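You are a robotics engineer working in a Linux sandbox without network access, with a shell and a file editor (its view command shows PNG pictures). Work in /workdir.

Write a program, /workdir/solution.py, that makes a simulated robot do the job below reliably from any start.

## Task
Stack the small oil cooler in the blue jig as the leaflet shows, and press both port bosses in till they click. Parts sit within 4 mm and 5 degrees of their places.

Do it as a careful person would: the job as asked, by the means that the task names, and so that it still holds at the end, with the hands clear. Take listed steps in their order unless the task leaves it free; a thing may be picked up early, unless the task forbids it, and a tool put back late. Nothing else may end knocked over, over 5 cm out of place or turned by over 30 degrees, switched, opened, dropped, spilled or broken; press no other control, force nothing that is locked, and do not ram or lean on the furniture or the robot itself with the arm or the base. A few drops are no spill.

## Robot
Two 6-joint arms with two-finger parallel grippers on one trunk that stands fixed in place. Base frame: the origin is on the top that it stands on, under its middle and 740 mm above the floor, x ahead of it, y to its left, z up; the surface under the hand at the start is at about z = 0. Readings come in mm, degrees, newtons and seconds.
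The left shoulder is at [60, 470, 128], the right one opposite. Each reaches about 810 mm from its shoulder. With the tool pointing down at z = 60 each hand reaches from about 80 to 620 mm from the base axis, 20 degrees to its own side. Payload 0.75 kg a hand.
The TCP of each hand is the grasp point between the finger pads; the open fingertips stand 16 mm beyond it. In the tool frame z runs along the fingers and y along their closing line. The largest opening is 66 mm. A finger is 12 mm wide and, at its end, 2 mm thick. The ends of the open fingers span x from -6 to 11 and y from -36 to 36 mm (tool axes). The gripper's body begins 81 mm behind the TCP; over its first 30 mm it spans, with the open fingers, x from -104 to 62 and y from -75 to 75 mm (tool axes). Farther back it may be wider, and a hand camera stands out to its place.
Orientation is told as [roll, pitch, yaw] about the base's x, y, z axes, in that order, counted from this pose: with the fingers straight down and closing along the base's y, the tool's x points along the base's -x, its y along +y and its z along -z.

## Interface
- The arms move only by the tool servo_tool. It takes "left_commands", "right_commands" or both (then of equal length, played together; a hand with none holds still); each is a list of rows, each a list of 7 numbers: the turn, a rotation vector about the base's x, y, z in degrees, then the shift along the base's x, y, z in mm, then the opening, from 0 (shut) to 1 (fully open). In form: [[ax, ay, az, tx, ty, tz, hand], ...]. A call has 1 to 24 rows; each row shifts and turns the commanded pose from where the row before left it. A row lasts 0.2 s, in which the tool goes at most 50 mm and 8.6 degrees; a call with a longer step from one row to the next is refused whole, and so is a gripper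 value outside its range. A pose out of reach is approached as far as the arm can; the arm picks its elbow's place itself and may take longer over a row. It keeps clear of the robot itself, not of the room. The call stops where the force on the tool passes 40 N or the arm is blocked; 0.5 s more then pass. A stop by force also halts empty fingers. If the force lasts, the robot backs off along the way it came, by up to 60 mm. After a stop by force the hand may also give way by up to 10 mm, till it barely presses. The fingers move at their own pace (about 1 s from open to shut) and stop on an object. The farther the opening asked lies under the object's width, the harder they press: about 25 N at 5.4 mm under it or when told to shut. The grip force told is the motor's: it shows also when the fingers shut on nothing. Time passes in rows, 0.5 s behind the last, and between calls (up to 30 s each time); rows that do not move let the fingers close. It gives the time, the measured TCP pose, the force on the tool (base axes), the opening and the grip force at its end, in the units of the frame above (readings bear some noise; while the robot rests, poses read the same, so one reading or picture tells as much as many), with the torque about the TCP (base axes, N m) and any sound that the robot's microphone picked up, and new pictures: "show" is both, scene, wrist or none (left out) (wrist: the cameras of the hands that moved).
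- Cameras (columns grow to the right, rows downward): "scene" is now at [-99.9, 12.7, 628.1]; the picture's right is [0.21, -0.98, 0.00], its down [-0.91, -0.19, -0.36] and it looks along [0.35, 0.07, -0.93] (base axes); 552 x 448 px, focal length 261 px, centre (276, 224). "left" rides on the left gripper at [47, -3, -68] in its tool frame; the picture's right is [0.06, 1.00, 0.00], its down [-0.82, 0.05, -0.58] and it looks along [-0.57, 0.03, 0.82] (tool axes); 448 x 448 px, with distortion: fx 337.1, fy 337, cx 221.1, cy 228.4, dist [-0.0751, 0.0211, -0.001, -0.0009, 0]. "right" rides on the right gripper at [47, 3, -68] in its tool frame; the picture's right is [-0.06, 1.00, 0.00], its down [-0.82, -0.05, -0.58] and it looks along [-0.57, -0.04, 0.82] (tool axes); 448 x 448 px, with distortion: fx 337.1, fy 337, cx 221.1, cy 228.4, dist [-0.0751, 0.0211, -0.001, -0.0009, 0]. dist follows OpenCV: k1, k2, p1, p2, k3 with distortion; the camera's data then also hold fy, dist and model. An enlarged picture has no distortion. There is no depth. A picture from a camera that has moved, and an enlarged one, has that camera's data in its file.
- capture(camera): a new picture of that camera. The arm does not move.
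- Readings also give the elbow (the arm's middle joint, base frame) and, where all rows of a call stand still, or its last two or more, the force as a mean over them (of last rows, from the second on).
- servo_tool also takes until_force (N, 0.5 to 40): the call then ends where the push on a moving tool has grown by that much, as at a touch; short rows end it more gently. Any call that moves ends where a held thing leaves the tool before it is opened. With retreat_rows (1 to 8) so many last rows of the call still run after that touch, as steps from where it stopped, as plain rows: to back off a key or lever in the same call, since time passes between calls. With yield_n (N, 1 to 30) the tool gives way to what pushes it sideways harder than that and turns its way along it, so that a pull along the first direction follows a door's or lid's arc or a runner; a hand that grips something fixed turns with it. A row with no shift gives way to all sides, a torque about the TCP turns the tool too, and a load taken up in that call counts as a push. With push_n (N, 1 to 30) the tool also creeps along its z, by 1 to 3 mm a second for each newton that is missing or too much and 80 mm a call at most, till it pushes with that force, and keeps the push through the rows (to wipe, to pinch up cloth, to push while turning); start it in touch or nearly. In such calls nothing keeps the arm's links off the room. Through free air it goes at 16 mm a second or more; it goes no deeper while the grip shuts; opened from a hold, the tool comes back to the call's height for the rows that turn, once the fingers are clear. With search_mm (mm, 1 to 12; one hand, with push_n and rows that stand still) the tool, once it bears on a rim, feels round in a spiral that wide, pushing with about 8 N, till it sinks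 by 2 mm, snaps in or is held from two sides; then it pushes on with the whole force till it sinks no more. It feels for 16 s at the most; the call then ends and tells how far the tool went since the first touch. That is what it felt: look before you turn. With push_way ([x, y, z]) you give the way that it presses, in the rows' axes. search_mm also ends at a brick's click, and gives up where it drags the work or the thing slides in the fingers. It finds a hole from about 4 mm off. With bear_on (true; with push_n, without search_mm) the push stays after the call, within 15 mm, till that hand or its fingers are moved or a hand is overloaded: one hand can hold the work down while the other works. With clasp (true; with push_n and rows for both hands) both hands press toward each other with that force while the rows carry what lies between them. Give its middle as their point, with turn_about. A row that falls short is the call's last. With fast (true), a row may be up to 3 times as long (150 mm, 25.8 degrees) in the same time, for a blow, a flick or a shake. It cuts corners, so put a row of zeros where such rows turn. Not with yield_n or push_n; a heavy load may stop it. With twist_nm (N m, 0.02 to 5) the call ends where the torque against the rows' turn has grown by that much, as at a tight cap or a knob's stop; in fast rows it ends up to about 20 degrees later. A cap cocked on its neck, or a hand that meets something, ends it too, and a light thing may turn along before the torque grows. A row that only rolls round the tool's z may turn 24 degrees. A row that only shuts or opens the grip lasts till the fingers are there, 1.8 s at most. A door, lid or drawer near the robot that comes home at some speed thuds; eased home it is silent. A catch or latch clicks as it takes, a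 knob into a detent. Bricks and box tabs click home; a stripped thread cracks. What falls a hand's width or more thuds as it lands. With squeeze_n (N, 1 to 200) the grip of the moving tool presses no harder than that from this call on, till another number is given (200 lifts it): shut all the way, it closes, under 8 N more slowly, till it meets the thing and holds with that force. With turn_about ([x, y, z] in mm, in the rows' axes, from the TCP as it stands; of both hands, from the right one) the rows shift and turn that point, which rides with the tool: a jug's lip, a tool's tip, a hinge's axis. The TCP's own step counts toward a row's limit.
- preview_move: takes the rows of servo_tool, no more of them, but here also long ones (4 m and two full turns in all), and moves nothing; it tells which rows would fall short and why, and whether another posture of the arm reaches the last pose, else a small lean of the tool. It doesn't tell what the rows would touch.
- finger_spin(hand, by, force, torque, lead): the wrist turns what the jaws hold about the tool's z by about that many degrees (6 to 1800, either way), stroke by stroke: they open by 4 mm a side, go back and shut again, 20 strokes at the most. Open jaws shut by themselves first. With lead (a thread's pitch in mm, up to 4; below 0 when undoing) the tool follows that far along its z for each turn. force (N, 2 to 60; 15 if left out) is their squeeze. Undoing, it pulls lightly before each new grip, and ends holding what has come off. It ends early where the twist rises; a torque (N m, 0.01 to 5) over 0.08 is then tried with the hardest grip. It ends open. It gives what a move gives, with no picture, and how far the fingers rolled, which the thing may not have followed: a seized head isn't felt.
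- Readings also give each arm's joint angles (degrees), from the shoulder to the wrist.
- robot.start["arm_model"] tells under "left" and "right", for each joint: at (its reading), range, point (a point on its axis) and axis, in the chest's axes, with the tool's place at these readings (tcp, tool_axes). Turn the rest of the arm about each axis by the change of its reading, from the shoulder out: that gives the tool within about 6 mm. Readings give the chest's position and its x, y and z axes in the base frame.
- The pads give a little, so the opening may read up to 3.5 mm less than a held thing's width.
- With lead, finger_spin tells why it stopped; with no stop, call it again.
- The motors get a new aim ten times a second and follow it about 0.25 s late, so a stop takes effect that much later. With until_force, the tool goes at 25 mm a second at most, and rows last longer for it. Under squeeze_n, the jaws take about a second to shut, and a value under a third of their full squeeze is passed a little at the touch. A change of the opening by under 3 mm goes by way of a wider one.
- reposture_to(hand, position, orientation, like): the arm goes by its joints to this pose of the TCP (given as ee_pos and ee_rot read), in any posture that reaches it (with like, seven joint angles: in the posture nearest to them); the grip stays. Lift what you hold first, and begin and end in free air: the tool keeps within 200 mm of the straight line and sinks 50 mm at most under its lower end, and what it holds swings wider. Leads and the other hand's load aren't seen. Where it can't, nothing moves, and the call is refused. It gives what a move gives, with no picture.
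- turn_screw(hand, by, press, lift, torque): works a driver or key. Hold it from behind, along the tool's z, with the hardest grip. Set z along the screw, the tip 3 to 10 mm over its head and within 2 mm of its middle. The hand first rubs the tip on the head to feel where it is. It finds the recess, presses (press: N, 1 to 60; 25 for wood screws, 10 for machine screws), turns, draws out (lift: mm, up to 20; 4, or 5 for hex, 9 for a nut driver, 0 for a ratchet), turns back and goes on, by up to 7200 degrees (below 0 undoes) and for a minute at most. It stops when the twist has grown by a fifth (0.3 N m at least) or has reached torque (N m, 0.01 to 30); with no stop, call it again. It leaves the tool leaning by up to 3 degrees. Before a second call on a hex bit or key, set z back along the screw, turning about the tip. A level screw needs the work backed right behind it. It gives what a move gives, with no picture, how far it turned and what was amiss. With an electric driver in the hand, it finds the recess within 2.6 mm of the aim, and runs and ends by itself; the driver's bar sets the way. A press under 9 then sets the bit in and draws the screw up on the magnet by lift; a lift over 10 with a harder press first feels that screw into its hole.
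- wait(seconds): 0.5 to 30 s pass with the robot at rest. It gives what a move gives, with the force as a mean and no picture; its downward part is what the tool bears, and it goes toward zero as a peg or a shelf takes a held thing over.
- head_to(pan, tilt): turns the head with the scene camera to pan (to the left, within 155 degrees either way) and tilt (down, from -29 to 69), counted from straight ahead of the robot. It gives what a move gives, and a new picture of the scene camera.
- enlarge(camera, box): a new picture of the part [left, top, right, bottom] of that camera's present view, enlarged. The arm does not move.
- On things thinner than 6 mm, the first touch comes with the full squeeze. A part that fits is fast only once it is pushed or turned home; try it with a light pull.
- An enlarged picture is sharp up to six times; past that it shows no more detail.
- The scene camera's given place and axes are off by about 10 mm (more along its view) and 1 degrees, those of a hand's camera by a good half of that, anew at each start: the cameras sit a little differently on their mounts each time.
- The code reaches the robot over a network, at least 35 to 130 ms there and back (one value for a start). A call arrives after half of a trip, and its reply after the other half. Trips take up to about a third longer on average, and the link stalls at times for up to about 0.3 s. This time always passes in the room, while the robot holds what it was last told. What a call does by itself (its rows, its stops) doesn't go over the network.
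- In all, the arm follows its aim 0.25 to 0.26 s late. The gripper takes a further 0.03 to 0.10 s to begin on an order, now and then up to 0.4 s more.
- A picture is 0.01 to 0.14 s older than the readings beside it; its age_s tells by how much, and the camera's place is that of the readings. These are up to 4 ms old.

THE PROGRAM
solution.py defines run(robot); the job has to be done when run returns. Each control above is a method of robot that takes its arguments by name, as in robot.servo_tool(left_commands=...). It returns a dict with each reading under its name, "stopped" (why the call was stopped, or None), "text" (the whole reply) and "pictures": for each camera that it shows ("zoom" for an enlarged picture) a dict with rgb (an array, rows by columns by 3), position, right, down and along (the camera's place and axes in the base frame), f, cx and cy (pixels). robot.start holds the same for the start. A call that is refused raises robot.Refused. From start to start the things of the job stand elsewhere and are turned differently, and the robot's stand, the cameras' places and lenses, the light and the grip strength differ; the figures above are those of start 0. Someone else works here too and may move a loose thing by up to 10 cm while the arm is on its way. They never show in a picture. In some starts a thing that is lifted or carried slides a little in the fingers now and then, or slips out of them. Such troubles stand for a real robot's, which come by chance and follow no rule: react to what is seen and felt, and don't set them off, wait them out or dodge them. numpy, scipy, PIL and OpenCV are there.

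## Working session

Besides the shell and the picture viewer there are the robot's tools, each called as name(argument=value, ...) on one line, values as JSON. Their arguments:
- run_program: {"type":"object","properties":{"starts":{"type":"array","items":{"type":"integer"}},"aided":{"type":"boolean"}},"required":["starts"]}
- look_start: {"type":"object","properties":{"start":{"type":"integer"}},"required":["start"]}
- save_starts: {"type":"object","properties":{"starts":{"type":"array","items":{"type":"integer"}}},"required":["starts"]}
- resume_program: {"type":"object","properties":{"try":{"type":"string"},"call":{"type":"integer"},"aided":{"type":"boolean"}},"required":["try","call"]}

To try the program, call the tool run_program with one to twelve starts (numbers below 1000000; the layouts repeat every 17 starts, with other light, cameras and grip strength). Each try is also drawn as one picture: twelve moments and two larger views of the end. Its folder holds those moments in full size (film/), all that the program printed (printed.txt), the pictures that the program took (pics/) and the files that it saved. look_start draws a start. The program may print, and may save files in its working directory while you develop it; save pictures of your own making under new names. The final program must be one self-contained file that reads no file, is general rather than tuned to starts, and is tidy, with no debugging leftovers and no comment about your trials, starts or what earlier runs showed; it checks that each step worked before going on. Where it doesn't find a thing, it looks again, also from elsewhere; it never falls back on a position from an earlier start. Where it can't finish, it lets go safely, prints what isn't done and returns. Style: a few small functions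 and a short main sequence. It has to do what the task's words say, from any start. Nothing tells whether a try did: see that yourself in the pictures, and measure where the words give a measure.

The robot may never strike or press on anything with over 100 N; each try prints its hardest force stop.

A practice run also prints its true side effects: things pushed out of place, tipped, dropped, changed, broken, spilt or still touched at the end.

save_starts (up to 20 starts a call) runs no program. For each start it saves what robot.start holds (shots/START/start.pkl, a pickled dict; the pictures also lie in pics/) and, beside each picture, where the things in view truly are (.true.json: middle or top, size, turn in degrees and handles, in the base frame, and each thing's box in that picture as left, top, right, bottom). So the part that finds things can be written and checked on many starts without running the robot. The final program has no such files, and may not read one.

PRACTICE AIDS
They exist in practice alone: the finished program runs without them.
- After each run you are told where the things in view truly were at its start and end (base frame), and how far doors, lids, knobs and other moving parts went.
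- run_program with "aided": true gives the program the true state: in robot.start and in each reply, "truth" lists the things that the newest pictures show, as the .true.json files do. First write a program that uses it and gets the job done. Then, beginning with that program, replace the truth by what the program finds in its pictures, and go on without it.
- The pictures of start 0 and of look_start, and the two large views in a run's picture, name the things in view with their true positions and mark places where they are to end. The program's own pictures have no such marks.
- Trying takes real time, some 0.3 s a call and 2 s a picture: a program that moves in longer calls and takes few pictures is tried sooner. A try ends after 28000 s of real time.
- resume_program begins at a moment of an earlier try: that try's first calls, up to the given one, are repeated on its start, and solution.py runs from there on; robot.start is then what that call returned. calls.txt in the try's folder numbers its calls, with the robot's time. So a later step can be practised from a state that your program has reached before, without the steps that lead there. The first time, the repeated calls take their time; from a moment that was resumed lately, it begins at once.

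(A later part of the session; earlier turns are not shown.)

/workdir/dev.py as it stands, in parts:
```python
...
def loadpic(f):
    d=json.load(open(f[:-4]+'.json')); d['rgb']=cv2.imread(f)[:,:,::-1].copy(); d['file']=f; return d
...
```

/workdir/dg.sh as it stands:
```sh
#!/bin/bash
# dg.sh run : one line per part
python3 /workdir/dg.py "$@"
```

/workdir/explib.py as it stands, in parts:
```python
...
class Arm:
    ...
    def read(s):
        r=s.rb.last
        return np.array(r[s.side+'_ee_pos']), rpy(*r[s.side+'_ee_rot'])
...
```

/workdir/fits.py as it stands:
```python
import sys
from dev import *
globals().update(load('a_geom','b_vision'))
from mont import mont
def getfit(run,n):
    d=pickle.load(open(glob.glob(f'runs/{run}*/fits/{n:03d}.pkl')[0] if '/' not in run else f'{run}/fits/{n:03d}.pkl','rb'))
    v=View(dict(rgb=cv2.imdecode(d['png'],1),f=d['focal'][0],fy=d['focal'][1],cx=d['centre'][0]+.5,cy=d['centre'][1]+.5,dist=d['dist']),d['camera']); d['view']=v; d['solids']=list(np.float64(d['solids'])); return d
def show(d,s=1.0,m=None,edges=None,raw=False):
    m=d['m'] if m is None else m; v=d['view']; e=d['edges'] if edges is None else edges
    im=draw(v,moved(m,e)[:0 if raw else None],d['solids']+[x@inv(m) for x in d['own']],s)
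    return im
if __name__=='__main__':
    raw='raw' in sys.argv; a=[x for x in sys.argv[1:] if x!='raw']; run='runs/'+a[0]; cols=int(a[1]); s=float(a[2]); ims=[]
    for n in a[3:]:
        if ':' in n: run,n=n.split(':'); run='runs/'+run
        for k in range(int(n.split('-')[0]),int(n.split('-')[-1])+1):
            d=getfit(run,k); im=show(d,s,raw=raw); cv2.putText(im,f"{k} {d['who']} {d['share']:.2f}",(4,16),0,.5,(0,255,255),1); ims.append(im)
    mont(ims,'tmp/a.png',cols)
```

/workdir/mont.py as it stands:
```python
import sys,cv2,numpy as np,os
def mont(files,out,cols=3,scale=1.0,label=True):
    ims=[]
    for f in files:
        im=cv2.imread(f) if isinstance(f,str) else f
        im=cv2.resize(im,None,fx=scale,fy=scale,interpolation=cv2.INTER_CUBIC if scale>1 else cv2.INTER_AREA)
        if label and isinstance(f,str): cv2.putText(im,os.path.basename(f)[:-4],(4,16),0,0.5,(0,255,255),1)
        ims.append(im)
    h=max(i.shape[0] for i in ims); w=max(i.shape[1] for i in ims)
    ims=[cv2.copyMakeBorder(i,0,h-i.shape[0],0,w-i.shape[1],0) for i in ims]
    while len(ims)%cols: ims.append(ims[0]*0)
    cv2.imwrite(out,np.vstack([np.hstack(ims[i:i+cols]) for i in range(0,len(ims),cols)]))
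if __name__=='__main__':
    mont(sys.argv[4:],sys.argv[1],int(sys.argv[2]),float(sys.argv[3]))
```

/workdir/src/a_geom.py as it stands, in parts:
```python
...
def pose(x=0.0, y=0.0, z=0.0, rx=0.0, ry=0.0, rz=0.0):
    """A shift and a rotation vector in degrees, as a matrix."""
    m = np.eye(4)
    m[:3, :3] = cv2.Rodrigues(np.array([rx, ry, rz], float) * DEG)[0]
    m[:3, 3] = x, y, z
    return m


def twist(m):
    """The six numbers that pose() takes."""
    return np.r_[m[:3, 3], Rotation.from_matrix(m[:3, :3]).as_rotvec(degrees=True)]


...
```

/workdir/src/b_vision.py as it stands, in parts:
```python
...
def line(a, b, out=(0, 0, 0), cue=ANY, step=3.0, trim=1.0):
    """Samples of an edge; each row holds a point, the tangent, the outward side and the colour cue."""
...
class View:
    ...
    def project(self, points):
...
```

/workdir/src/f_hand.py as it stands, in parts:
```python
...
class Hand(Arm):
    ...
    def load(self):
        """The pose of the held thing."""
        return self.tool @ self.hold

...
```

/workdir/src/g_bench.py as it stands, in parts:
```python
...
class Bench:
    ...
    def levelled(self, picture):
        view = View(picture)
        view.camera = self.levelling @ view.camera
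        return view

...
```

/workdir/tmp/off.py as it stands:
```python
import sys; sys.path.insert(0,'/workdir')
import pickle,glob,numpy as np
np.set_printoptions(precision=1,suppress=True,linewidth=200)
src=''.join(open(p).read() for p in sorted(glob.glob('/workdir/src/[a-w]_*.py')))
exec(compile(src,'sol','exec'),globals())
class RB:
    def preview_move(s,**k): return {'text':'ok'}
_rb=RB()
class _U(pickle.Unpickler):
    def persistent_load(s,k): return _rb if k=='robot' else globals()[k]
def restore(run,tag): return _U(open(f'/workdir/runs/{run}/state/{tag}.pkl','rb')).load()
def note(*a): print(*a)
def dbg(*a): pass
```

run_program(starts=[2,4,7,8])

```text
start 2: the program ran to its end; ended at 1103 s after 738 calls; force stops 0; side effects: none; picture: runs/026_start2/film.png
truly, at the start (base frame, mm): lower tank middle [13.0, 155.0, 15.0], turned 177.0 degrees; flat tube middle [160.0, 310.0, 64.0], turned -90.0 degrees; flat tube middle [160.0, 280.0, 64.0], turned -90.0 degrees; flat tube middle [160.0, 250.0, 64.0], turned -90.0 degrees; flat tube middle [161.0, 220.0, 64.0], turned -90.0 degrees; flat tube middle [161.0, 190.0, 64.0], turned -90.0 degrees; flat tube middle [161.0, 160.0, 64.0], turned -90.0 degrees; side plate middle [160.0, 338.0, 64.0], turned -90.0 degrees; side plate middle [161.0, 128.0, 64.0], turned -90.0 degrees; fin strip middle [215.0, -284.0, 46.0], turned -93.0 degrees; fin strip middle [213.0, -314.0, 46.0], turned -93.0 degrees; fin strip middle [212.0, -344.0, 46.0], turned -93.0 degrees; fin strip middle [210.0, -374.0, 46.0], turned -93.0 degrees; fin strip middle [209.0, -404.0, 46.0], turned -93.0 degrees; fin strip middle [207.0, -434.0, 46.0], turned -93.0 degrees; fin strip middle [205.0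, -464.0, 46.0], turned -93.0 degrees
truly, at the end (base frame, mm): lower tank middle [120.0, -50.0, 25.0], turned -90.0 degrees; flat tube middle [120.0, -3.0, 76.0], turned -90.0 degrees; flat tube middle [120.0, -22.0, 76.0], turned -90.0 degrees; flat tube middle [121.0, -41.0, 76.0], turned -90.0 degrees; flat tube middle [121.0, -60.0, 76.0], turned -90.0 degrees; flat tube middle [121.0, -79.0, 76.0], turned -90.0 degrees; flat tube middle [121.0, -98.0, 76.0], turned -90.0 degrees; side plate middle [120.0, 14.0, 76.0], turned -90.0 degrees; side plate middle [121.0, -115.0, 76.0], turned -90.0 degrees; fin strip middle [119.0, 6.0, 80.0], turned -90.0 degrees; fin strip middle [121.0, -13.0, 80.0], turned -90.0 degrees; fin strip middle [120.0, -32.0, 80.0], turned -90.0 degrees; fin strip middle [123.0, -50.0, 80.0], turned -90.0 degrees; fin strip middle [119.0, -69.0, 80.0], turned 90.0 degrees; fin strip middle [119.0, -88.0, 80.0], turned 90.0 degrees; fin strip middle [121.0, -107.0, 80.0], turned 90.0 degrees

start 4: the program ran to its end; ended at 1084 s after 822 calls; force stops 0; side effects: none; picture: runs/026_start4/film.png
truly, at the start (base frame, mm): lower tank middle [47.0, 275.0, 15.0], turned -92.0 degrees; flat tube middle [214.0, 340.0, 64.0], turned -93.0 degrees; flat tube middle [212.0, 310.0, 64.0], turned -93.0 degrees; flat tube middle [211.0, 280.0, 64.0], turned -93.0 degrees; flat tube middle [209.0, 250.0, 64.0], turned -93.0 degrees; flat tube middle [208.0, 220.0, 64.0], turned -93.0 degrees; flat tube middle [207.0, 190.0, 64.0], turned -93.0 degrees; side plate middle [215.0, 368.0, 64.0], turned -93.0 degrees; side plate middle [205.0, 158.0, 64.0], turned -93.0 degrees; fin strip middle [178.0,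 -243.0, 46.0], turned -78.0 degrees; fin strip middle [185.0, -272.0, 46.0], turned -78.0 degrees; fin strip middle [191.0, -301.0, 46.0], turned -78.0 degrees; fin strip middle [197.0, -331.0, 46.0], turned -78.0 degrees; fin strip middle [204.0, -360.0, 46.0], turned -78.0 degrees; fin strip middle [210.0, -389.0, 46.0], turned -78.0 degrees; fin strip middle [217.0, -419.0, 46.0], turned -78.0 degrees
truly, at the end (base frame, mm): lower tank middle [120.0, -50.0, 25.0], turned -90.0 degrees; flat tube middle [120.0, -79.0, 76.0], turned -90.0 degrees; flat tube middle [120.0, -60.0, 76.0], turned -89.0 degrees; flat tube middle [120.0, -3.0, 76.0], turned -90.0 degrees; flat tube middle [120.0, -22.0, 76.0], turned -90.0 degrees; flat tube middle [120.0, -41.0, 76.0], turned -90.0 degrees; flat tube middle [120.0, -98.0, 76.0], turned -90.0 degrees; side plate middle [120.0, 14.0, 76.0], turned -90.0 degrees; fin strip middle [119.0, 7.0, 80.0], turned -90.0 degrees; fin strip middle [117.0, -12.0, 80.0], turned -90.0 degrees; fin strip middle [121.0, -31.0, 80.0], turned -90.0 degrees; fin strip middle [122.0, -50.0, 80.0], turned -89.0 degrees; fin strip middle [120.0, -69.0, 80.0], turned -89.0 degrees; fin strip middle [121.0, -107.0, 80.0], turned -90.0 degrees; fin strip middle [120.0, -89.0, 80.0], turned 90.0 degrees; header plate middle [120.0, -51.0, 127.0], turned -90.0 degrees

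start 7: the program ran to its end; ended at 862 s after 595 calls; force stops 0; side effects: none; picture: runs/026_start7/film.png
truly, at the start (base frame, mm): lower tank middle [16.0, 249.0, 15.0], turned -105.0 degrees; flat tube middle [241.0, 416.0, 64.0], turned -85.0 degrees; flat tube middle [244.0, 386.0, 64.0], turned -85.0 degrees; flat tube middle [247.0, 356.0, 64.0], turned -85.0 degrees; flat tube middle [250.0, 326.0, 64.0], turned -85.0 degrees; flat tube middle [253.0, 296.0, 64.0], turned -85.0 degrees; flat tube middle [255.0, 266.0, 64.0], turned -85.0 degrees; side plate middle [238.0, 447.0, 64.0], turned -85.0 degrees; side plate middle [258.0, 234.0, 64.0], turned -85.0 degrees; fin strip middle [299.0, -74.0, 46.0], turned -98.0 degrees; fin strip middle [294.0, -103.0, 46.0], turned -98.0 degrees; fin strip middle [290.0, -133.0, 46.0], turned -98.0 degrees; fin strip middle [286.0, -163.0, 46.0], turned -98.0 degrees; fin strip middle [282.0, -192.0, 46.0], turned -98.0 degrees; fin strip middle [277.0, -222.0, 46.0], turned -98.0 degrees; fin strip middle [273.0, -252.0, 46.0], turned -98.0 degrees
truly, at the end (base frame, mm): lower tank middle [170.0, 50.0, 25.0], turned -90.0 degrees; flat tube middle [170.0, 98.0, 76.0], turned -90.0 degrees; flat tube middle [170.0, 79.0, 76.0], turned -90.0 degrees; flat tube middle [170.0, 60.0, 76.0], turned -90.0 degrees; flat tube middle [169.0, 41.0, 76.0], turned -90.0 degrees; flat tube middle [170.0, 22.0, 76.0], turned -90.0 degrees; flat tube middle [169.0, 3.0, 76.0], turned -90.0 degrees; side plate middle [170.0, 116.0, 76.0], turned -90.0 degrees; side plate middle [170.0, -16.0, 76.0], turned -90.0 degrees; fin strip middle [167.0, 32.0, 80.0], turned -89.0 degrees; fin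 strip middle [169.0, 12.0, 80.0], turned -90.0 degrees; fin strip middle [169.0, -6.0, 80.0], turned -91.0 degrees; fin strip middle [169.0, 50.0, 80.0], turned -90.0 degrees; fin strip middle [164.0, 69.0, 80.0], turned -90.0 degrees; fin strip middle [168.0, 88.0, 80.0], turned -90.0 degrees; fin strip middle [175.0, 286.0, 5.0], turned 84.0 degrees
 584, in drive
    raise Trouble(f"the {self.side} arm did not get there: {self.reply['stopped'] or 'out of reach'}")
<run_path>.Trouble: the right arm did not get there: stopped in row 19 (right hand): the arm was blocked (upper arm on something outside); the commanded pose is now the measured one

start 8: the program ran to its end; ended at 990 s after 720 calls; force stops 0; side effects: none; picture: runs/026_start8/film.png
truly, at the start (base frame, mm): lower tank middle [82.0, 213.0, 15.0], turned -21.0 degrees; flat tube middle [304.0, 291.0, 64.0], turned -92.0 degrees; flat tube middle [303.0, 261.0, 64.0], turned -92.0 degrees; flat tube middle [302.0, 231.0, 64.0], turned -92.0 degrees; flat tube middle [301.0, 202.0, 64.0], turned -92.0 degrees; flat tube middle [299.0, 172.0, 64.0], turned -92.0 degrees; flat tube middle [298.0, 142.0, 64.0], turned -92.0 degrees; side plate middle [305.0, 319.0, 64.0], turned -92.0 degrees; side plate middle [297.0, 110.0, 64.0], turned -92.0 degrees; fin strip middle [317.0, -162.0, 46.0], turned -93.0 degrees; fin strip middle [316.0, -192.0, 46.0], turned -93.0 degrees; fin strip middle [314.0, -222.0, 46.0], turned -93.0 degrees; fin strip middle [313.0, -252.0, 46.0], turned -93.0 degrees; fin strip middle [311.0, -282.0, 46.0], turned -93.0 degrees; fin strip middle [310.0, -312.0, 46.0], turned -93.0 degrees; fin strip middle [308.0, -342.0, 46.0], turned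 -93.0 degrees
truly, at the end (base frame, mm): lower tank middle [170.0, 0.0, 25.0], turned -90.0 degrees; flat tube middle [170.0, 48.0, 76.0], turned -90.0 degrees; flat tube middle [170.0, 29.0, 76.0], turned -90.0 degrees; flat tube middle [170.0, 10.0, 76.0], turned -90.0 degrees; flat tube middle [170.0, -9.0, 76.0], turned -90.0 degrees; flat tube middle [170.0, -28.0, 76.0], turned -90.0 degrees; flat tube middle [170.0, -47.0, 76.0], turned -90.0 degrees; side plate middle [170.0, 65.0, 76.0], turned -90.0 degrees; fin strip middle [170.0, 38.0, 80.0], turned -89.0 degrees; fin strip middle [169.0, 19.0, 80.0], turned -90.0 degrees; fin strip middle [169.0, 1.0, 80.0], turned -90.0 degrees; fin strip middle [169.0, -19.0, 80.0], turned -90.0 degrees; fin strip middle [169.0, -37.0, 80.0], turned -90.0 degrees; fin strip middle [169.0, -56.0, 80.0], turned -90.0 degrees; fin strip middle [169.0, 58.0, 80.0], turned -90.0 degrees; header plate middle [170.0, 0.0, 127.0], turned 90.0 degrees
```

```bash
cd /workdir; ./dg.sh 026
```

```text
026_start2 lowerL10 tube1L10 tube2L20 tube3L20 tube4L10 tube5L10 tube6L0 side1L30 side2L0 fin7R10 fin6R0 fin5R0x2 fin4R0 fin3R20 fin2R20 fin1R30<0.86 -1.7 -0.9> headerR0 upperR0 boss2R30<0.45 0.8 -0.2> snap boss1L0x2<0.49 1.6 0.4> snap 738 ALL DONE 738 cpu 77
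026_start4 lowerL0 tube1L10 tube6L20 tube5L20 tube2L10 tube3L10 tube4L10 side1L30<0.90 2.5 -1.0> side2L0 fin7R10 fin6R0<0.93 0.3 3.7> fin5R0 fin4R0 fin3R0 fin1R0<0.57 0.2 0.6> fin2R0<0.86 -1.7 -0.3> headerR-10 upperR0 boss2L20x3<0.46 1.2 0.9> snap boss1L20<0.45 0.5 0.8> snap 822 ALL DONE 822 cpu 77
026_start7 asideL 
   !!31 trouble the left hand does not see the boss 2 where it was 
   39 recovered [] [array([  8.6, 254.9,  75.5]), array([ 148.4, -251.9,   83.5]), array([  27.3, -158.3,  122.6]), array([ 74.8, 107.9,  -0. ]), array([318.1, 148.9,  -0. ])] asideL lowerL0 tube1L0 tube2L0 tube3L0 tube4L0 tube5L0 tube6L0 side1L10 side2L0<0.92 -2.0 -0.4> fin1R30<0.44 7.7 -7.2> 
   !!375 thud, thud fin2R20 fin3R20<0.94 -0.3 5.5> fin4R20 fin7R10<0.93 0.4 3.2> fin6R10 fin5R0<0.51 -8.7 -7.1> headerR10 
   !!562 the right upper arm leant on something, up to 41 N 
   !!562 stopped in row 6 (right hand): the arm was blocked (upper arm on something outside); the commanded pose is now 
   !!562 trouble the right arm did not get there: stopped in row 6 (right hand): the arm was blocked (upper arm on some 
   !!563 the right upper arm leant on something, up to 15 N 
   569 recovered [] [array([ 148.4, -251.9,   83.5]), array([  27.3, -158.4,  122.6]), array([ 74.8, 107.9,  -0. ]), array([319.7, 139. ,  -0. ])] headerR10 
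   !!573 the right upper arm leant on something, up to 34 N 
   !!573 stopped in row 19 (right hand): the arm was blocked (upper arm on something outside); the commanded pose is no 
   !!573 trouble the right arm did not get there: stopped in row 19 (right hand): the arm was blocked (upper arm on som 
   !!574 the right upper arm leant on something, up to 10 N 
   !!575 the right upper arm leant on something, up to 32 N 
   !!577 the right upper arm leant on something, up to 32 N 
   580 recovered [] [array([ 148.4, -251.9,   83.5]), array([  27.2, -158.4,  122.6]), array([319.7, 139. ,  -0. ]), array([ 74.8, 107.9,  -0. ])] headerR10 
   !!584 the right upper arm leant on something, up to 37 N 
   !!584 stopped in row 19 (right hand): the arm was blocked (upper arm on something outside); the commanded pose is no 
   !!584 trouble the right arm did not get there: stopped in row 19 (right hand): the arm was blocked (upper arm on som 
   !!585 the right upper arm leant on something, up to 12 N 
   !!586 the right upper arm leant on something, up to 36 N 
   !!588 the right upper arm leant on something, up to 34 N 
   591 recovered [] [array([ 148.4, -251.8,   83.5]), array([  27.3, -158.3,  122.6]), array([ 74.8, 107.9,  -0. ]), array([319.7, 139. ,  -0. ])] headerR10 
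   !!595 the right upper arm leant on something, up to 36 N 
   !!595 stopped in row 19 (right hand): the arm was blocked (upper arm on something outside); the commanded pose is no 
   raise Trouble(f"the {self.side} arm did not get there: {self.reply['stopped'] or 'out of reach'}") 
   <run_path>.Trouble: the right arm did not get there: stopped in row 19 (right hand): the arm was blocked (upper arm on something outside); the commanded pose is now the measured one 595 cpu 96
026_start8 asideL lowerL0<0.59 -0.5 0.0> tube1L10 tube2L10x2 tube3L10 tube4L0 tube5L0 tube6L0 side1L20 side2L0<0.90 -3.7 -0.8> fin1R20<0.43 9.3 -7.2> fin7R10 fin6R10 fin5R10x2 fin4R0 fin3R0 fin2R0<0.53 -9.4 -7.4> headerR0 upperR0 boss2L10<0.49 0.8 0.8> snap boss1L0<0.49 0.7 0.5> snap 720 ALL DONE 720 cpu 86
```

```bash
cd /workdir; python3 - <<'E'
import cv2
from mont import mont
ims=[cv2.imread(f'runs/026_start{k}/film.png')[600:,:640] for k in (2,4,8,7)]
mont(ims,'tmp/a.png',4,0.78)
E
sed -n '/== fin strip 1/,/== fin strip 2/p' runs/026_start7/log.txt | cut -c1-170
```

```text
339 == fin strip 1 right 30.0 [ 0.  0. 73.] 0 180 152.0
346   fit121 visit 0.51 [13.7  3.2  2.3 -0.3  0.3  2.8] 
350   fit122 visit 0.86 [-0.2  4.2 -1.   0.6  1.6  0.1] 
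354   fit123 fit_group 0.88 [-1.4 -2.2  0.6  0.  -0.1  0.2] [0.6 0.2 0.5 0.3 0.2 0.2]
357 gripped t 525.1 gap 34.8 F [2.2, 0.2, 3.6] fix [-11.9   6.2  -1.9] [-0.1 -1.5  3.3] 
358 lifted t 528.1 gap 34.8 F [-1.6, -0.7, -3.0] fix [-11.9   6.2  -1.9] [-0.1 -1.5  3.3] 
359   fit124 see_held 0.85 [ 0.3  0.2 -0.4  0.  -0.3  0.1] [0.8 0.3 0.5 0.4 1.2 0.9]
362   fit125 see_held 0.83 [ 0.  -0.  -0.1 -0.   0.   0. ] [0.6 0.2 0.4 0.3 0.8 0.5]
368   fit126 see_held 0.81 [ 0.  0. -0.  0. -0.  0.] [0.7 0.2 0.4 0.3 0.8 0.5]
368   fit127 fit_group 0.0 [0. 0. 0. 0. 0. 0.] [4.  4.  3.  1.2 1.2 1.5]
368 first t 538.5 gap 34.8 F [-0.1, -1.5, -0.8] err [-0.1  0.   0.3  0.1 -0.1  0. ] fix [-7.9 16.  -2. ] [-0.3  0.2  2.8] 
371   fit128 see_held 0.83 [-0. -0.  0. -0. -0.  0.] [0.6 0.2 0.4 0.3 0.8 0.5]
371   fit129 fit_group 0.0 [0. 0. 0. 0. 0. 0.] [1.2 1.2 1.  0.4 0.4 0.4]
371 hover t 540.6 gap 34.8 F [1.4, 8.5, 2.7] err [ 0.2 -0.1 -0.1 -0.2  0.   0. ] fix [-7.9 16.  -2. ] [-0.3  0.2  2.8] 
372 lowered 86 t 543.0 gap 34.8 F [1.0, 4.1, 2.4] err [ 1.4 -0.1 90.3  0.1 -0.6 -0. ] fix [-7.9 16.  -2. ] [-0.3  0.2  2.8] 
373 lowered 80 t 544.8 gap 34.8 F [2.0, 5.0, 8.3] err [ 4.5  0.  90.  -0.1 -1.5 -0.2] fix [-7.9 16.  -2. ] [-0.3  0.2  2.8] 
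374 lowered 28 t 547.8 gap 34.8 F [1.3, 5.0, 17.5] err [11.9 -1.2 72.4 -0.7 -5.4 -0.1] fix [-7.9 16.  -2. ] [-0.3  0.2  2.8] 
375 !! heard: thud, thud
379   fit130 check 0.44 [ 7.7 -7.2  0.   0.   0.   0.2] 
379 fin strip 1 placed 0.44 [ 7.7 -7.2  0.   0.   0.   0.2]
379 checkpoint 10
380 == fin strip 2 right 20.0 [ 0.  0. 73.] 0 180 152.0
```

View /workdir/tmp/a.png

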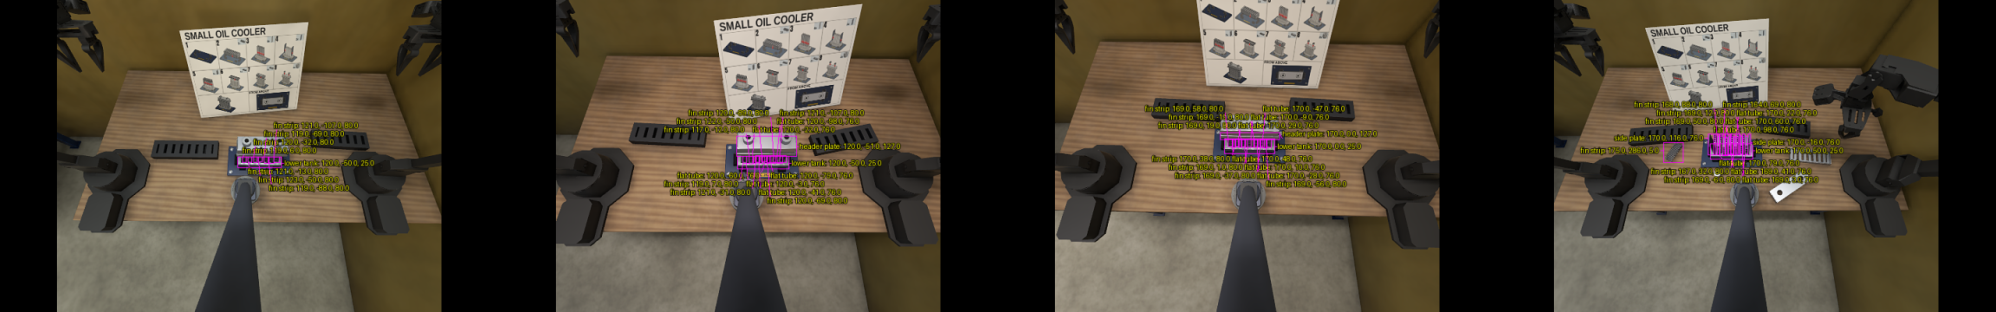

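```bash
cd /workdir; python3 - <<'E'
import pickle,glob,numpy as np
np.set_printoptions(precision=0,suppress=True,linewidth=200)
L=pickle.load(open('runs/026_start7/log.pkl','rb'))
for i in (558,559,560,561,562,563,573,574,575,577,584):
    n,k,r=L[i]
    if 'right_elbow' in r: print(i,n,r['right_elbow'],r['right_ee_pos'],r['right_joint angles'],[l for l in r['text'].split('\n') if 'leant' in l])
for f in sorted(glob.glob('runs/0[012]*/log.pkl')):
    try: L=pickle.load(open(f,'rb'))
    except Exception as e: continue
    R=np.array([r['right_elbow'] for n,k,r in L if 'right_elbow' in r]); Le=np.array([r['left_elbow'] for n,k,r in L if 'left_elbow' in r])
    lean=set(l[:40] for n,k,r in L for l in r.get('text','').split('\n') if 'leant' in l)
    if len(R)>40: print(f[5:-8],'R ymin',R[:,1].min(),'xmin',R[:,0].min(),'L ymax',Le[:,1].max(),'xmin',Le[:,0].min(),lean)
E
python3 mont.py tmp/a.png 6 0.6 $(for k in $(seq 0 16); do ls shots/$k/pics/*scene.png; done)
```

```text
562 servo_tool [13.4, -513.9, 429.2] [218.3, -313.4, 250.9] [45.4, -23.4, 0.0, 109.0, -0.7, 97.9, -17.6] ['the right upper arm leant on something, up to 41 N']
563 servo_tool [13.4, -513.9, 429.2] [218.3, -313.3, 251.1] [45.4, -23.4, 0.0, 108.9, -0.7, 97.9, -17.6] ['the right upper arm leant on something, up to 15 N']
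573 servo_tool [28.4, -518.0, 427.6] [184.9, -310.1, 187.9] [54.5, -22.0, 0.0, 120.5, -2.5, 92.2, -18.2] ['the right upper arm leant on something, up to 34 N']
574 servo_tool [28.4, -518.0, 427.6] [185.0, -310.0, 188.1] [54.5, -22.0, 0.0, 120.4, -2.5, 92.2, -18.2] ['the right upper arm leant on something, up to 10 N']
575 servo_tool [28.4, -518.0, 427.6] [185.9, -308.9, 206.6] [54.5, -22.0, 0.0, 116.9, -2.6, 95.9, -18.6] ['the right upper arm leant on something, up to 32 N']
577 servo_tool [82.2, -470.9, 434.2] [325.5, -475.2, 261.7] [-0.9, -7.1, 0.0, 93.2, -0.3, 110.2, -3.8] ['the right upper arm leant on something, up to 32 N']
584 servo_tool [26.5, -515.2, 431.9] [184.6, -309.6, 188.1] [54.4, -22.0, 0.0, 120.4, -2.3, 92.2, -18.6] ['the right upper arm leant on something, up to 37 N']
004_start1 R ymin -466.0 xmin 69.3 L ymax 375.2 xmin 111.7 set()
008_start1 R ymin -472.4 xmin 24.5 L ymax 375.2 xmin 119.7 set()
008_start8 R ymin -475.4 xmin 26.5 L ymax 381.7 xmin 119.3 set()
009_start1 R ymin -471.3 xmin 21.6 L ymax 375.2 xmin 96.4 set()
009_start8 R ymin -472.9 xmin 20.7 L ymax 381.7 xmin 96.7 set()
010_start8 R ymin -474.2 xmin 21.3 L ymax 381.7 xmin 97.5 set()
012_start14 R ymin -562.1 xmin -23.3 L ymax 590.4 xmin 22.6 set()
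013_start0 R ymin -471.7 xmin 70.0 L ymax 622.8 xmin -37.5 set()
013_start14 R ymin -471.3 xmin 70.5 L ymax 576.6 xmin 22.8 set()
014_start15 R ymin -536.4 xmin 32.7 L ymax 471.1 xmin 60.4 set()
014_start16 R ymin -471.8 xmin 67.3 L ymax 635.0 xmin 50.0 set()
014_start9 R ymin -498.4 xmin 53.1 L ymax 564.2 xmin 2.2 set()
015_start15 R ymin -567.0 xmin -189.4 L ymax 606.6 xmin 23.6 {'the right upper arm leant on something, ', 'the left wrist leant on something, up to', 'the left forearm leant on something, up '}
016_start14 R ymin -471.3 xmin 69.8 L ymax 589.4 xmin -3.3 set()
016_start15 R ymin -471.6 xmin 68.9 L ymax 520.0 xmin -6.4 set()
017_start14 R ymin -561.4 xmin -22.2 L ymax 586.9 xmin -5.6 set()
017_start15 R ymin -471.6 xmin 70.4 L ymax 520.9 xmin -2.1 set()
017_start2 R ymin -473.5 xmin 69.0 L ymax 597.7 xmin -6.0 set()
017_start8 R ymin -469.6 xmin 68.4 L ymax 520.2 xmin -0.9 set()
019_start8 R ymin -561.4 xmin 19.4 L ymax 568.1 xmin 9.3 set()
021_start8 R ymin -470.3 xmin 66.3 L ymax 517.4 xmin 1.8 set()
022_start8 R ymin -535.4 xmin 5.2 L ymax 517.4 xmin 4.9 set()
026_start2 R ymin -598.8 xmin -62.3 L ymax 588.3 xmin -15.1 set()
026_start4 R ymin -613.7 xmin -63.0 L ymax 587.2 xmin -60.9 set()
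026_start7 R ymin -518.0 xmin 1.4 L ymax 544.0 xmin -59.0 {'the right upper arm leant on something, '}
026_start8 R ymin -536.1 xmin 5.0 L ymax 567.9 xmin -2.1 set()
```

View /workdir/tmp/a.png

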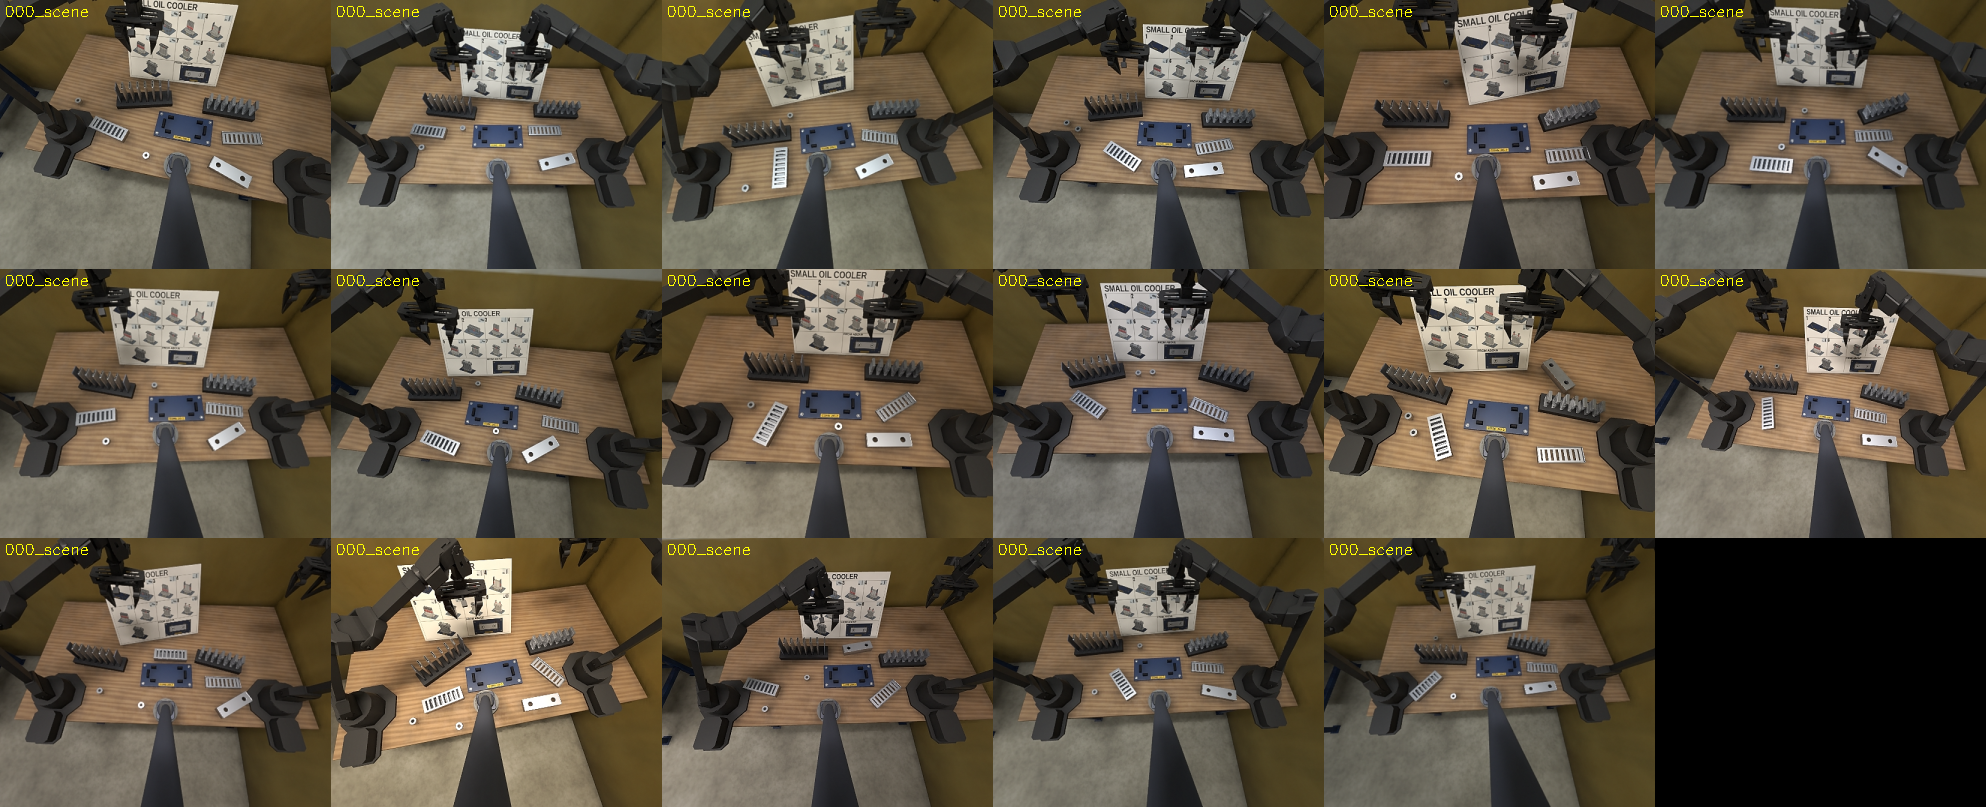

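```bash
cd /workdir; cat > tmp/t.py <<'E'
exec(open('/workdir/tmp/cal.py').read())
from dev import loadpic,rectify
ims=[]
for r in ('026_start7','026_start8','026_start2','017_start14','017_start15'):
    b,h=restore(r,0)
    fs=sorted(glob.glob(f'runs/{r}/pics/*scene.png')); p=loadpic(fs[1] if len(fs)>1 and '000' in fs[0] else fs[0]); v=b.levelled(p)
    print(r,fs[:3],twist(b.jig.pose),twist(b.leaflet.pose))
    X,Y=np.meshgrid(np.arange(800,-200,-2.),np.arange(-400,-900,-2.),indexing='ij')
    im=cv2.remap(v.rgb[:,:,::-1],v.project(np.dstack([X,Y,0*X])).astype('f4'),None,cv2.INTER_CUBIC)
    for y in range(-400,-900,-50): cv2.line(im,((-400-y)//2,0),((-400-y)//2,10),(0,255,0)); 
    yy=int((-400-(b.jig.pose[1,3]-600))/2); cv2.line(im,(yy,250),(yy,280),(0,0,255))
    ims.append(im)
mont(ims,'tmp/a.png',5,1.5)
E
python3 tmp/t.py
```

```text
026_start7 ['runs/026_start7/pics/000_scene.png', 'runs/026_start7/pics/008_scene.png', 'runs/026_start7/pics/044_scene.png'] [162.8   56.65   0.     0.     0.   -89.84] [469.14 123.64   0.     0.     0.   -83.02]
026_start8 ['runs/026_start8/pics/000_scene.png', 'runs/026_start8/pics/008_scene.png'] [177.95  -6.89   0.    -0.    -0.   -91.01] [501.55 -58.1    0.    -0.    -0.   -91.94]
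026_start2 ['runs/026_start2/pics/000_scene.png', 'runs/026_start2/pics/009_scene.png'] [117.06 -38.01   0.    -0.    -0.   -90.52] [422.81   6.44   0.     0.     0.   -83.15]
017_start14 ['runs/017_start14/pics/000_scene.png', 'runs/017_start14/pics/008_scene.png'] [ 183.6  -108.64    0.      0.      0.    -89.61] [502.06 -84.05   0.    -0.    -0.   -90.66]
017_start15 ['runs/017_start15/pics/000_scene.png', 'runs/017_start15/pics/008_scene.png'] [173.71  -9.54   0.     0.     0.   -89.51] [480.3  -16.94   0.     0.     0.   -87.15]
```

View /workdir/tmp/a.png

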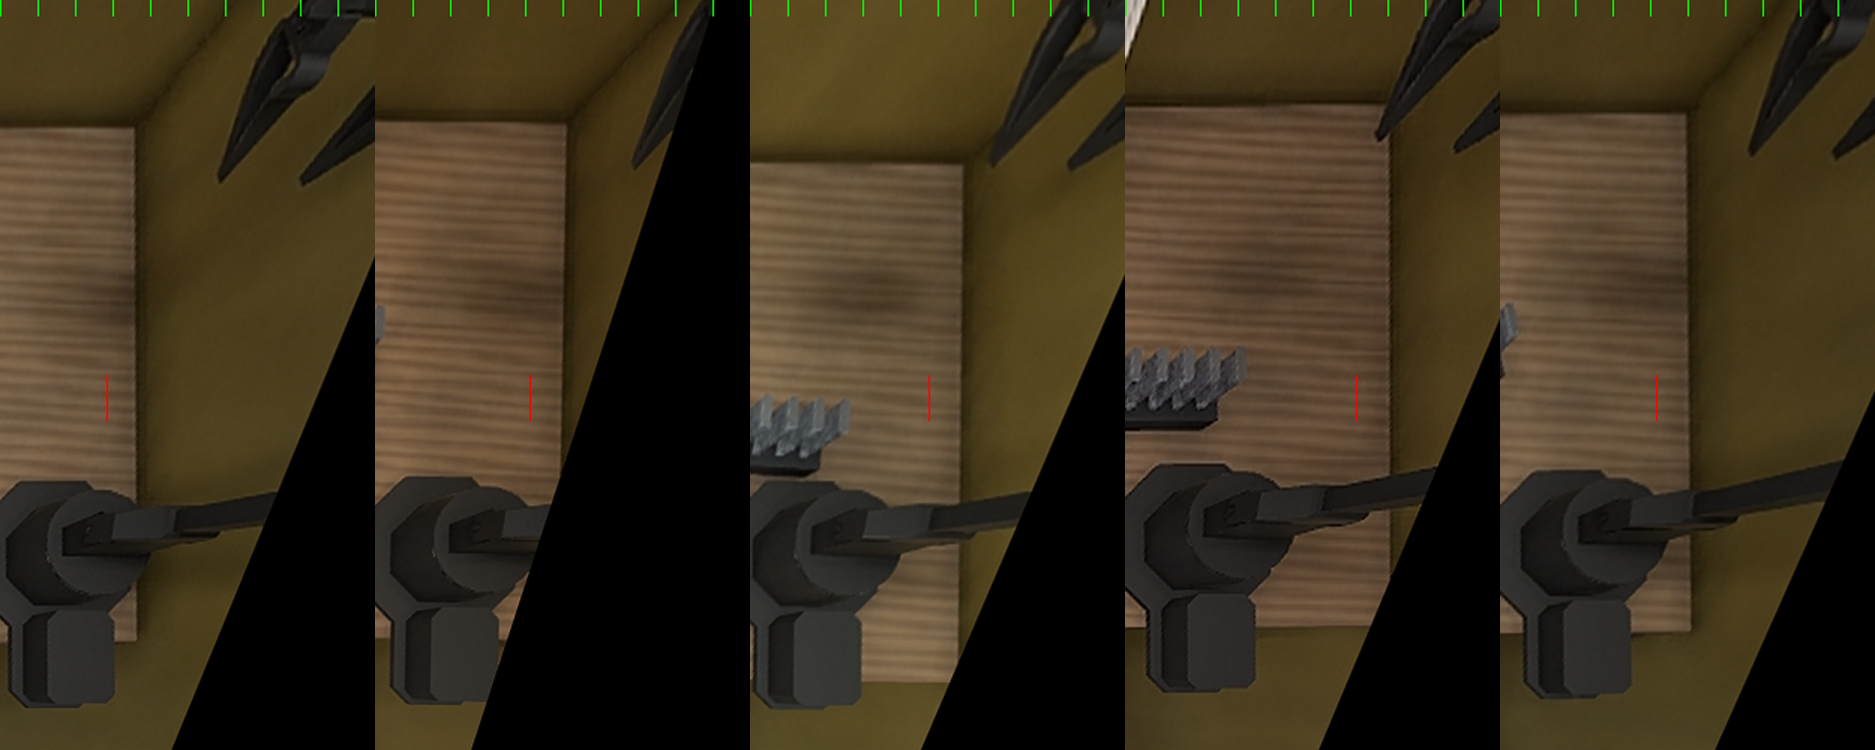

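```bash
cd /workdir; python3 fits.py 026_start7 4 1.0 121 126 127 130; for k in 2 4 7 8; do echo $k; sed -n '/checkpoint 9$/,/checkpoint 16/p' runs/026_start$k/log.txt | grep -E "==|fit_group|lowered" | awk '/==/{printf "\n%s%s %s:",$5,$6,$7} /fit_group/{printf " %s",$4} /lowered/{s=$0; sub(/.*err \[ */,"",s); split(s,a," +"); printf " [%s>%s x%s]",$3,a[3],a[1]}'; echo; done
```

```text
2

7right 10.0: 0.87 0.78 0.76 [86>83.3 x0.7] [28>27.2 x-0.7]
6right -0.0: 0.84 0.69 0.68 [86>86.4 x-0.5] [28>30.1 x-1.1]
5right -0.0: 0.84 0.68 0.69 [86>94.1 x0.2] [80>93.9 x2.5] 0.71 0.69 [86>86.1 x0.5] [28>27.7 x-0.1]
4right -0.0: 0.84 0.71 0.69 [86>88.3 x-0.2] [28>30.6 x-1.1]
3right 20.0: 0.73 0.8 0.75 [86>85.7 x0.8] [28>29.1 x-0.8]
2right 20.0: 0.7 0.83 0.66 [86>85.6 x-1.3] [28>27.9 x-2.7]
1right 30.0: 0.72 0.78 0.65 0.8 [86>85.4 x0.3] [28>27.6 x-1.]
4

7right 10.0: 0.8 0.74 0.77 [86>83.6 x0.5] [28>27.9 x-1.5]
6right -0.0: 0.78 0.67 0.65 [86>86.2 x-0.1] [28>28.7 x-2.1]
5right -0.0: 0.81 0.68 0.66 [86>87.4 x1.7] [28>28.7 x0.3]
4right -0.0: 0.83 0.65 0.68 [86>85.4 x-0.8] [28>28.1 x-0.8]
3right -0.0: 0.83 0.62 0.67 [86>84.7 x-1.] [28>28.5 x-2.1]
1right -0.0: 0.87 0.6 0.59 [86>85.2 x-2.] [28>28.6 x-1.8]
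2right -0.0: 0.83 0.61 0.63 [86>87. x-0.5] [28>29. x-2.2]
7

1right 30.0: 0.88 0.0 0.0 [86>90.3 x1.4] [80>90. x4.5] [28>72.4 x11.9]
2right 20.0: 0.89 0.85 0.71 0.78 [86>86.8 x-1.7] [28>26.5 x-0.4]
3right 20.0: 0.89 0.83 0.71 [86>86.5 x-0.5] [28>29.7 x-0.9]
4right 20.0: 0.89 0.77 0.74 [86>84.8 x-0.5] [28>26.8 x-0.8]
7right 10.0: 0.87 0.81 0.73 [86>84.2 x0.3] [28>27.5 x-1.6]
6right 10.0: 0.87 0.77 0.76 [86>87.6 x0.2] [28>29.9 x-0.5]
5right -0.0: 0.81 0.72 0.72 [86>84.2 x-0.8] [28>26.2 x-0.9]
8

1right 20.0: 0.86 0.77 0.76 [86>82.6 x-0.5] [28>25.9 x-1.7]
7right 10.0: 0.83 0.76 0.75 [86>88.4 x-0.9] [28>29.8 x-1.8]
6right 10.0: 0.85 0.77 0.75 [86>85.8 x0.5] [28>31.4 x-1.3]
5right 10.0: 0.84 0.78 0.77 [86>95.2 x0.2] [80>95.1 x3.8] 0.79 0.76 [86>86.3 x-0.4] [28>30. x-0.6]
4right -0.0: 0.87 0.67 0.66 [86>83.5 x0.2] [28>27. x-1.2]
3right -0.0: 0.86 0.65 0.66 [86>86. x0.4] [28>30.2 x-0.8]
2right -0.0: 0.78 0.67 0.7 [86>86.1 x0.5] [28>31. x-0.6]
```

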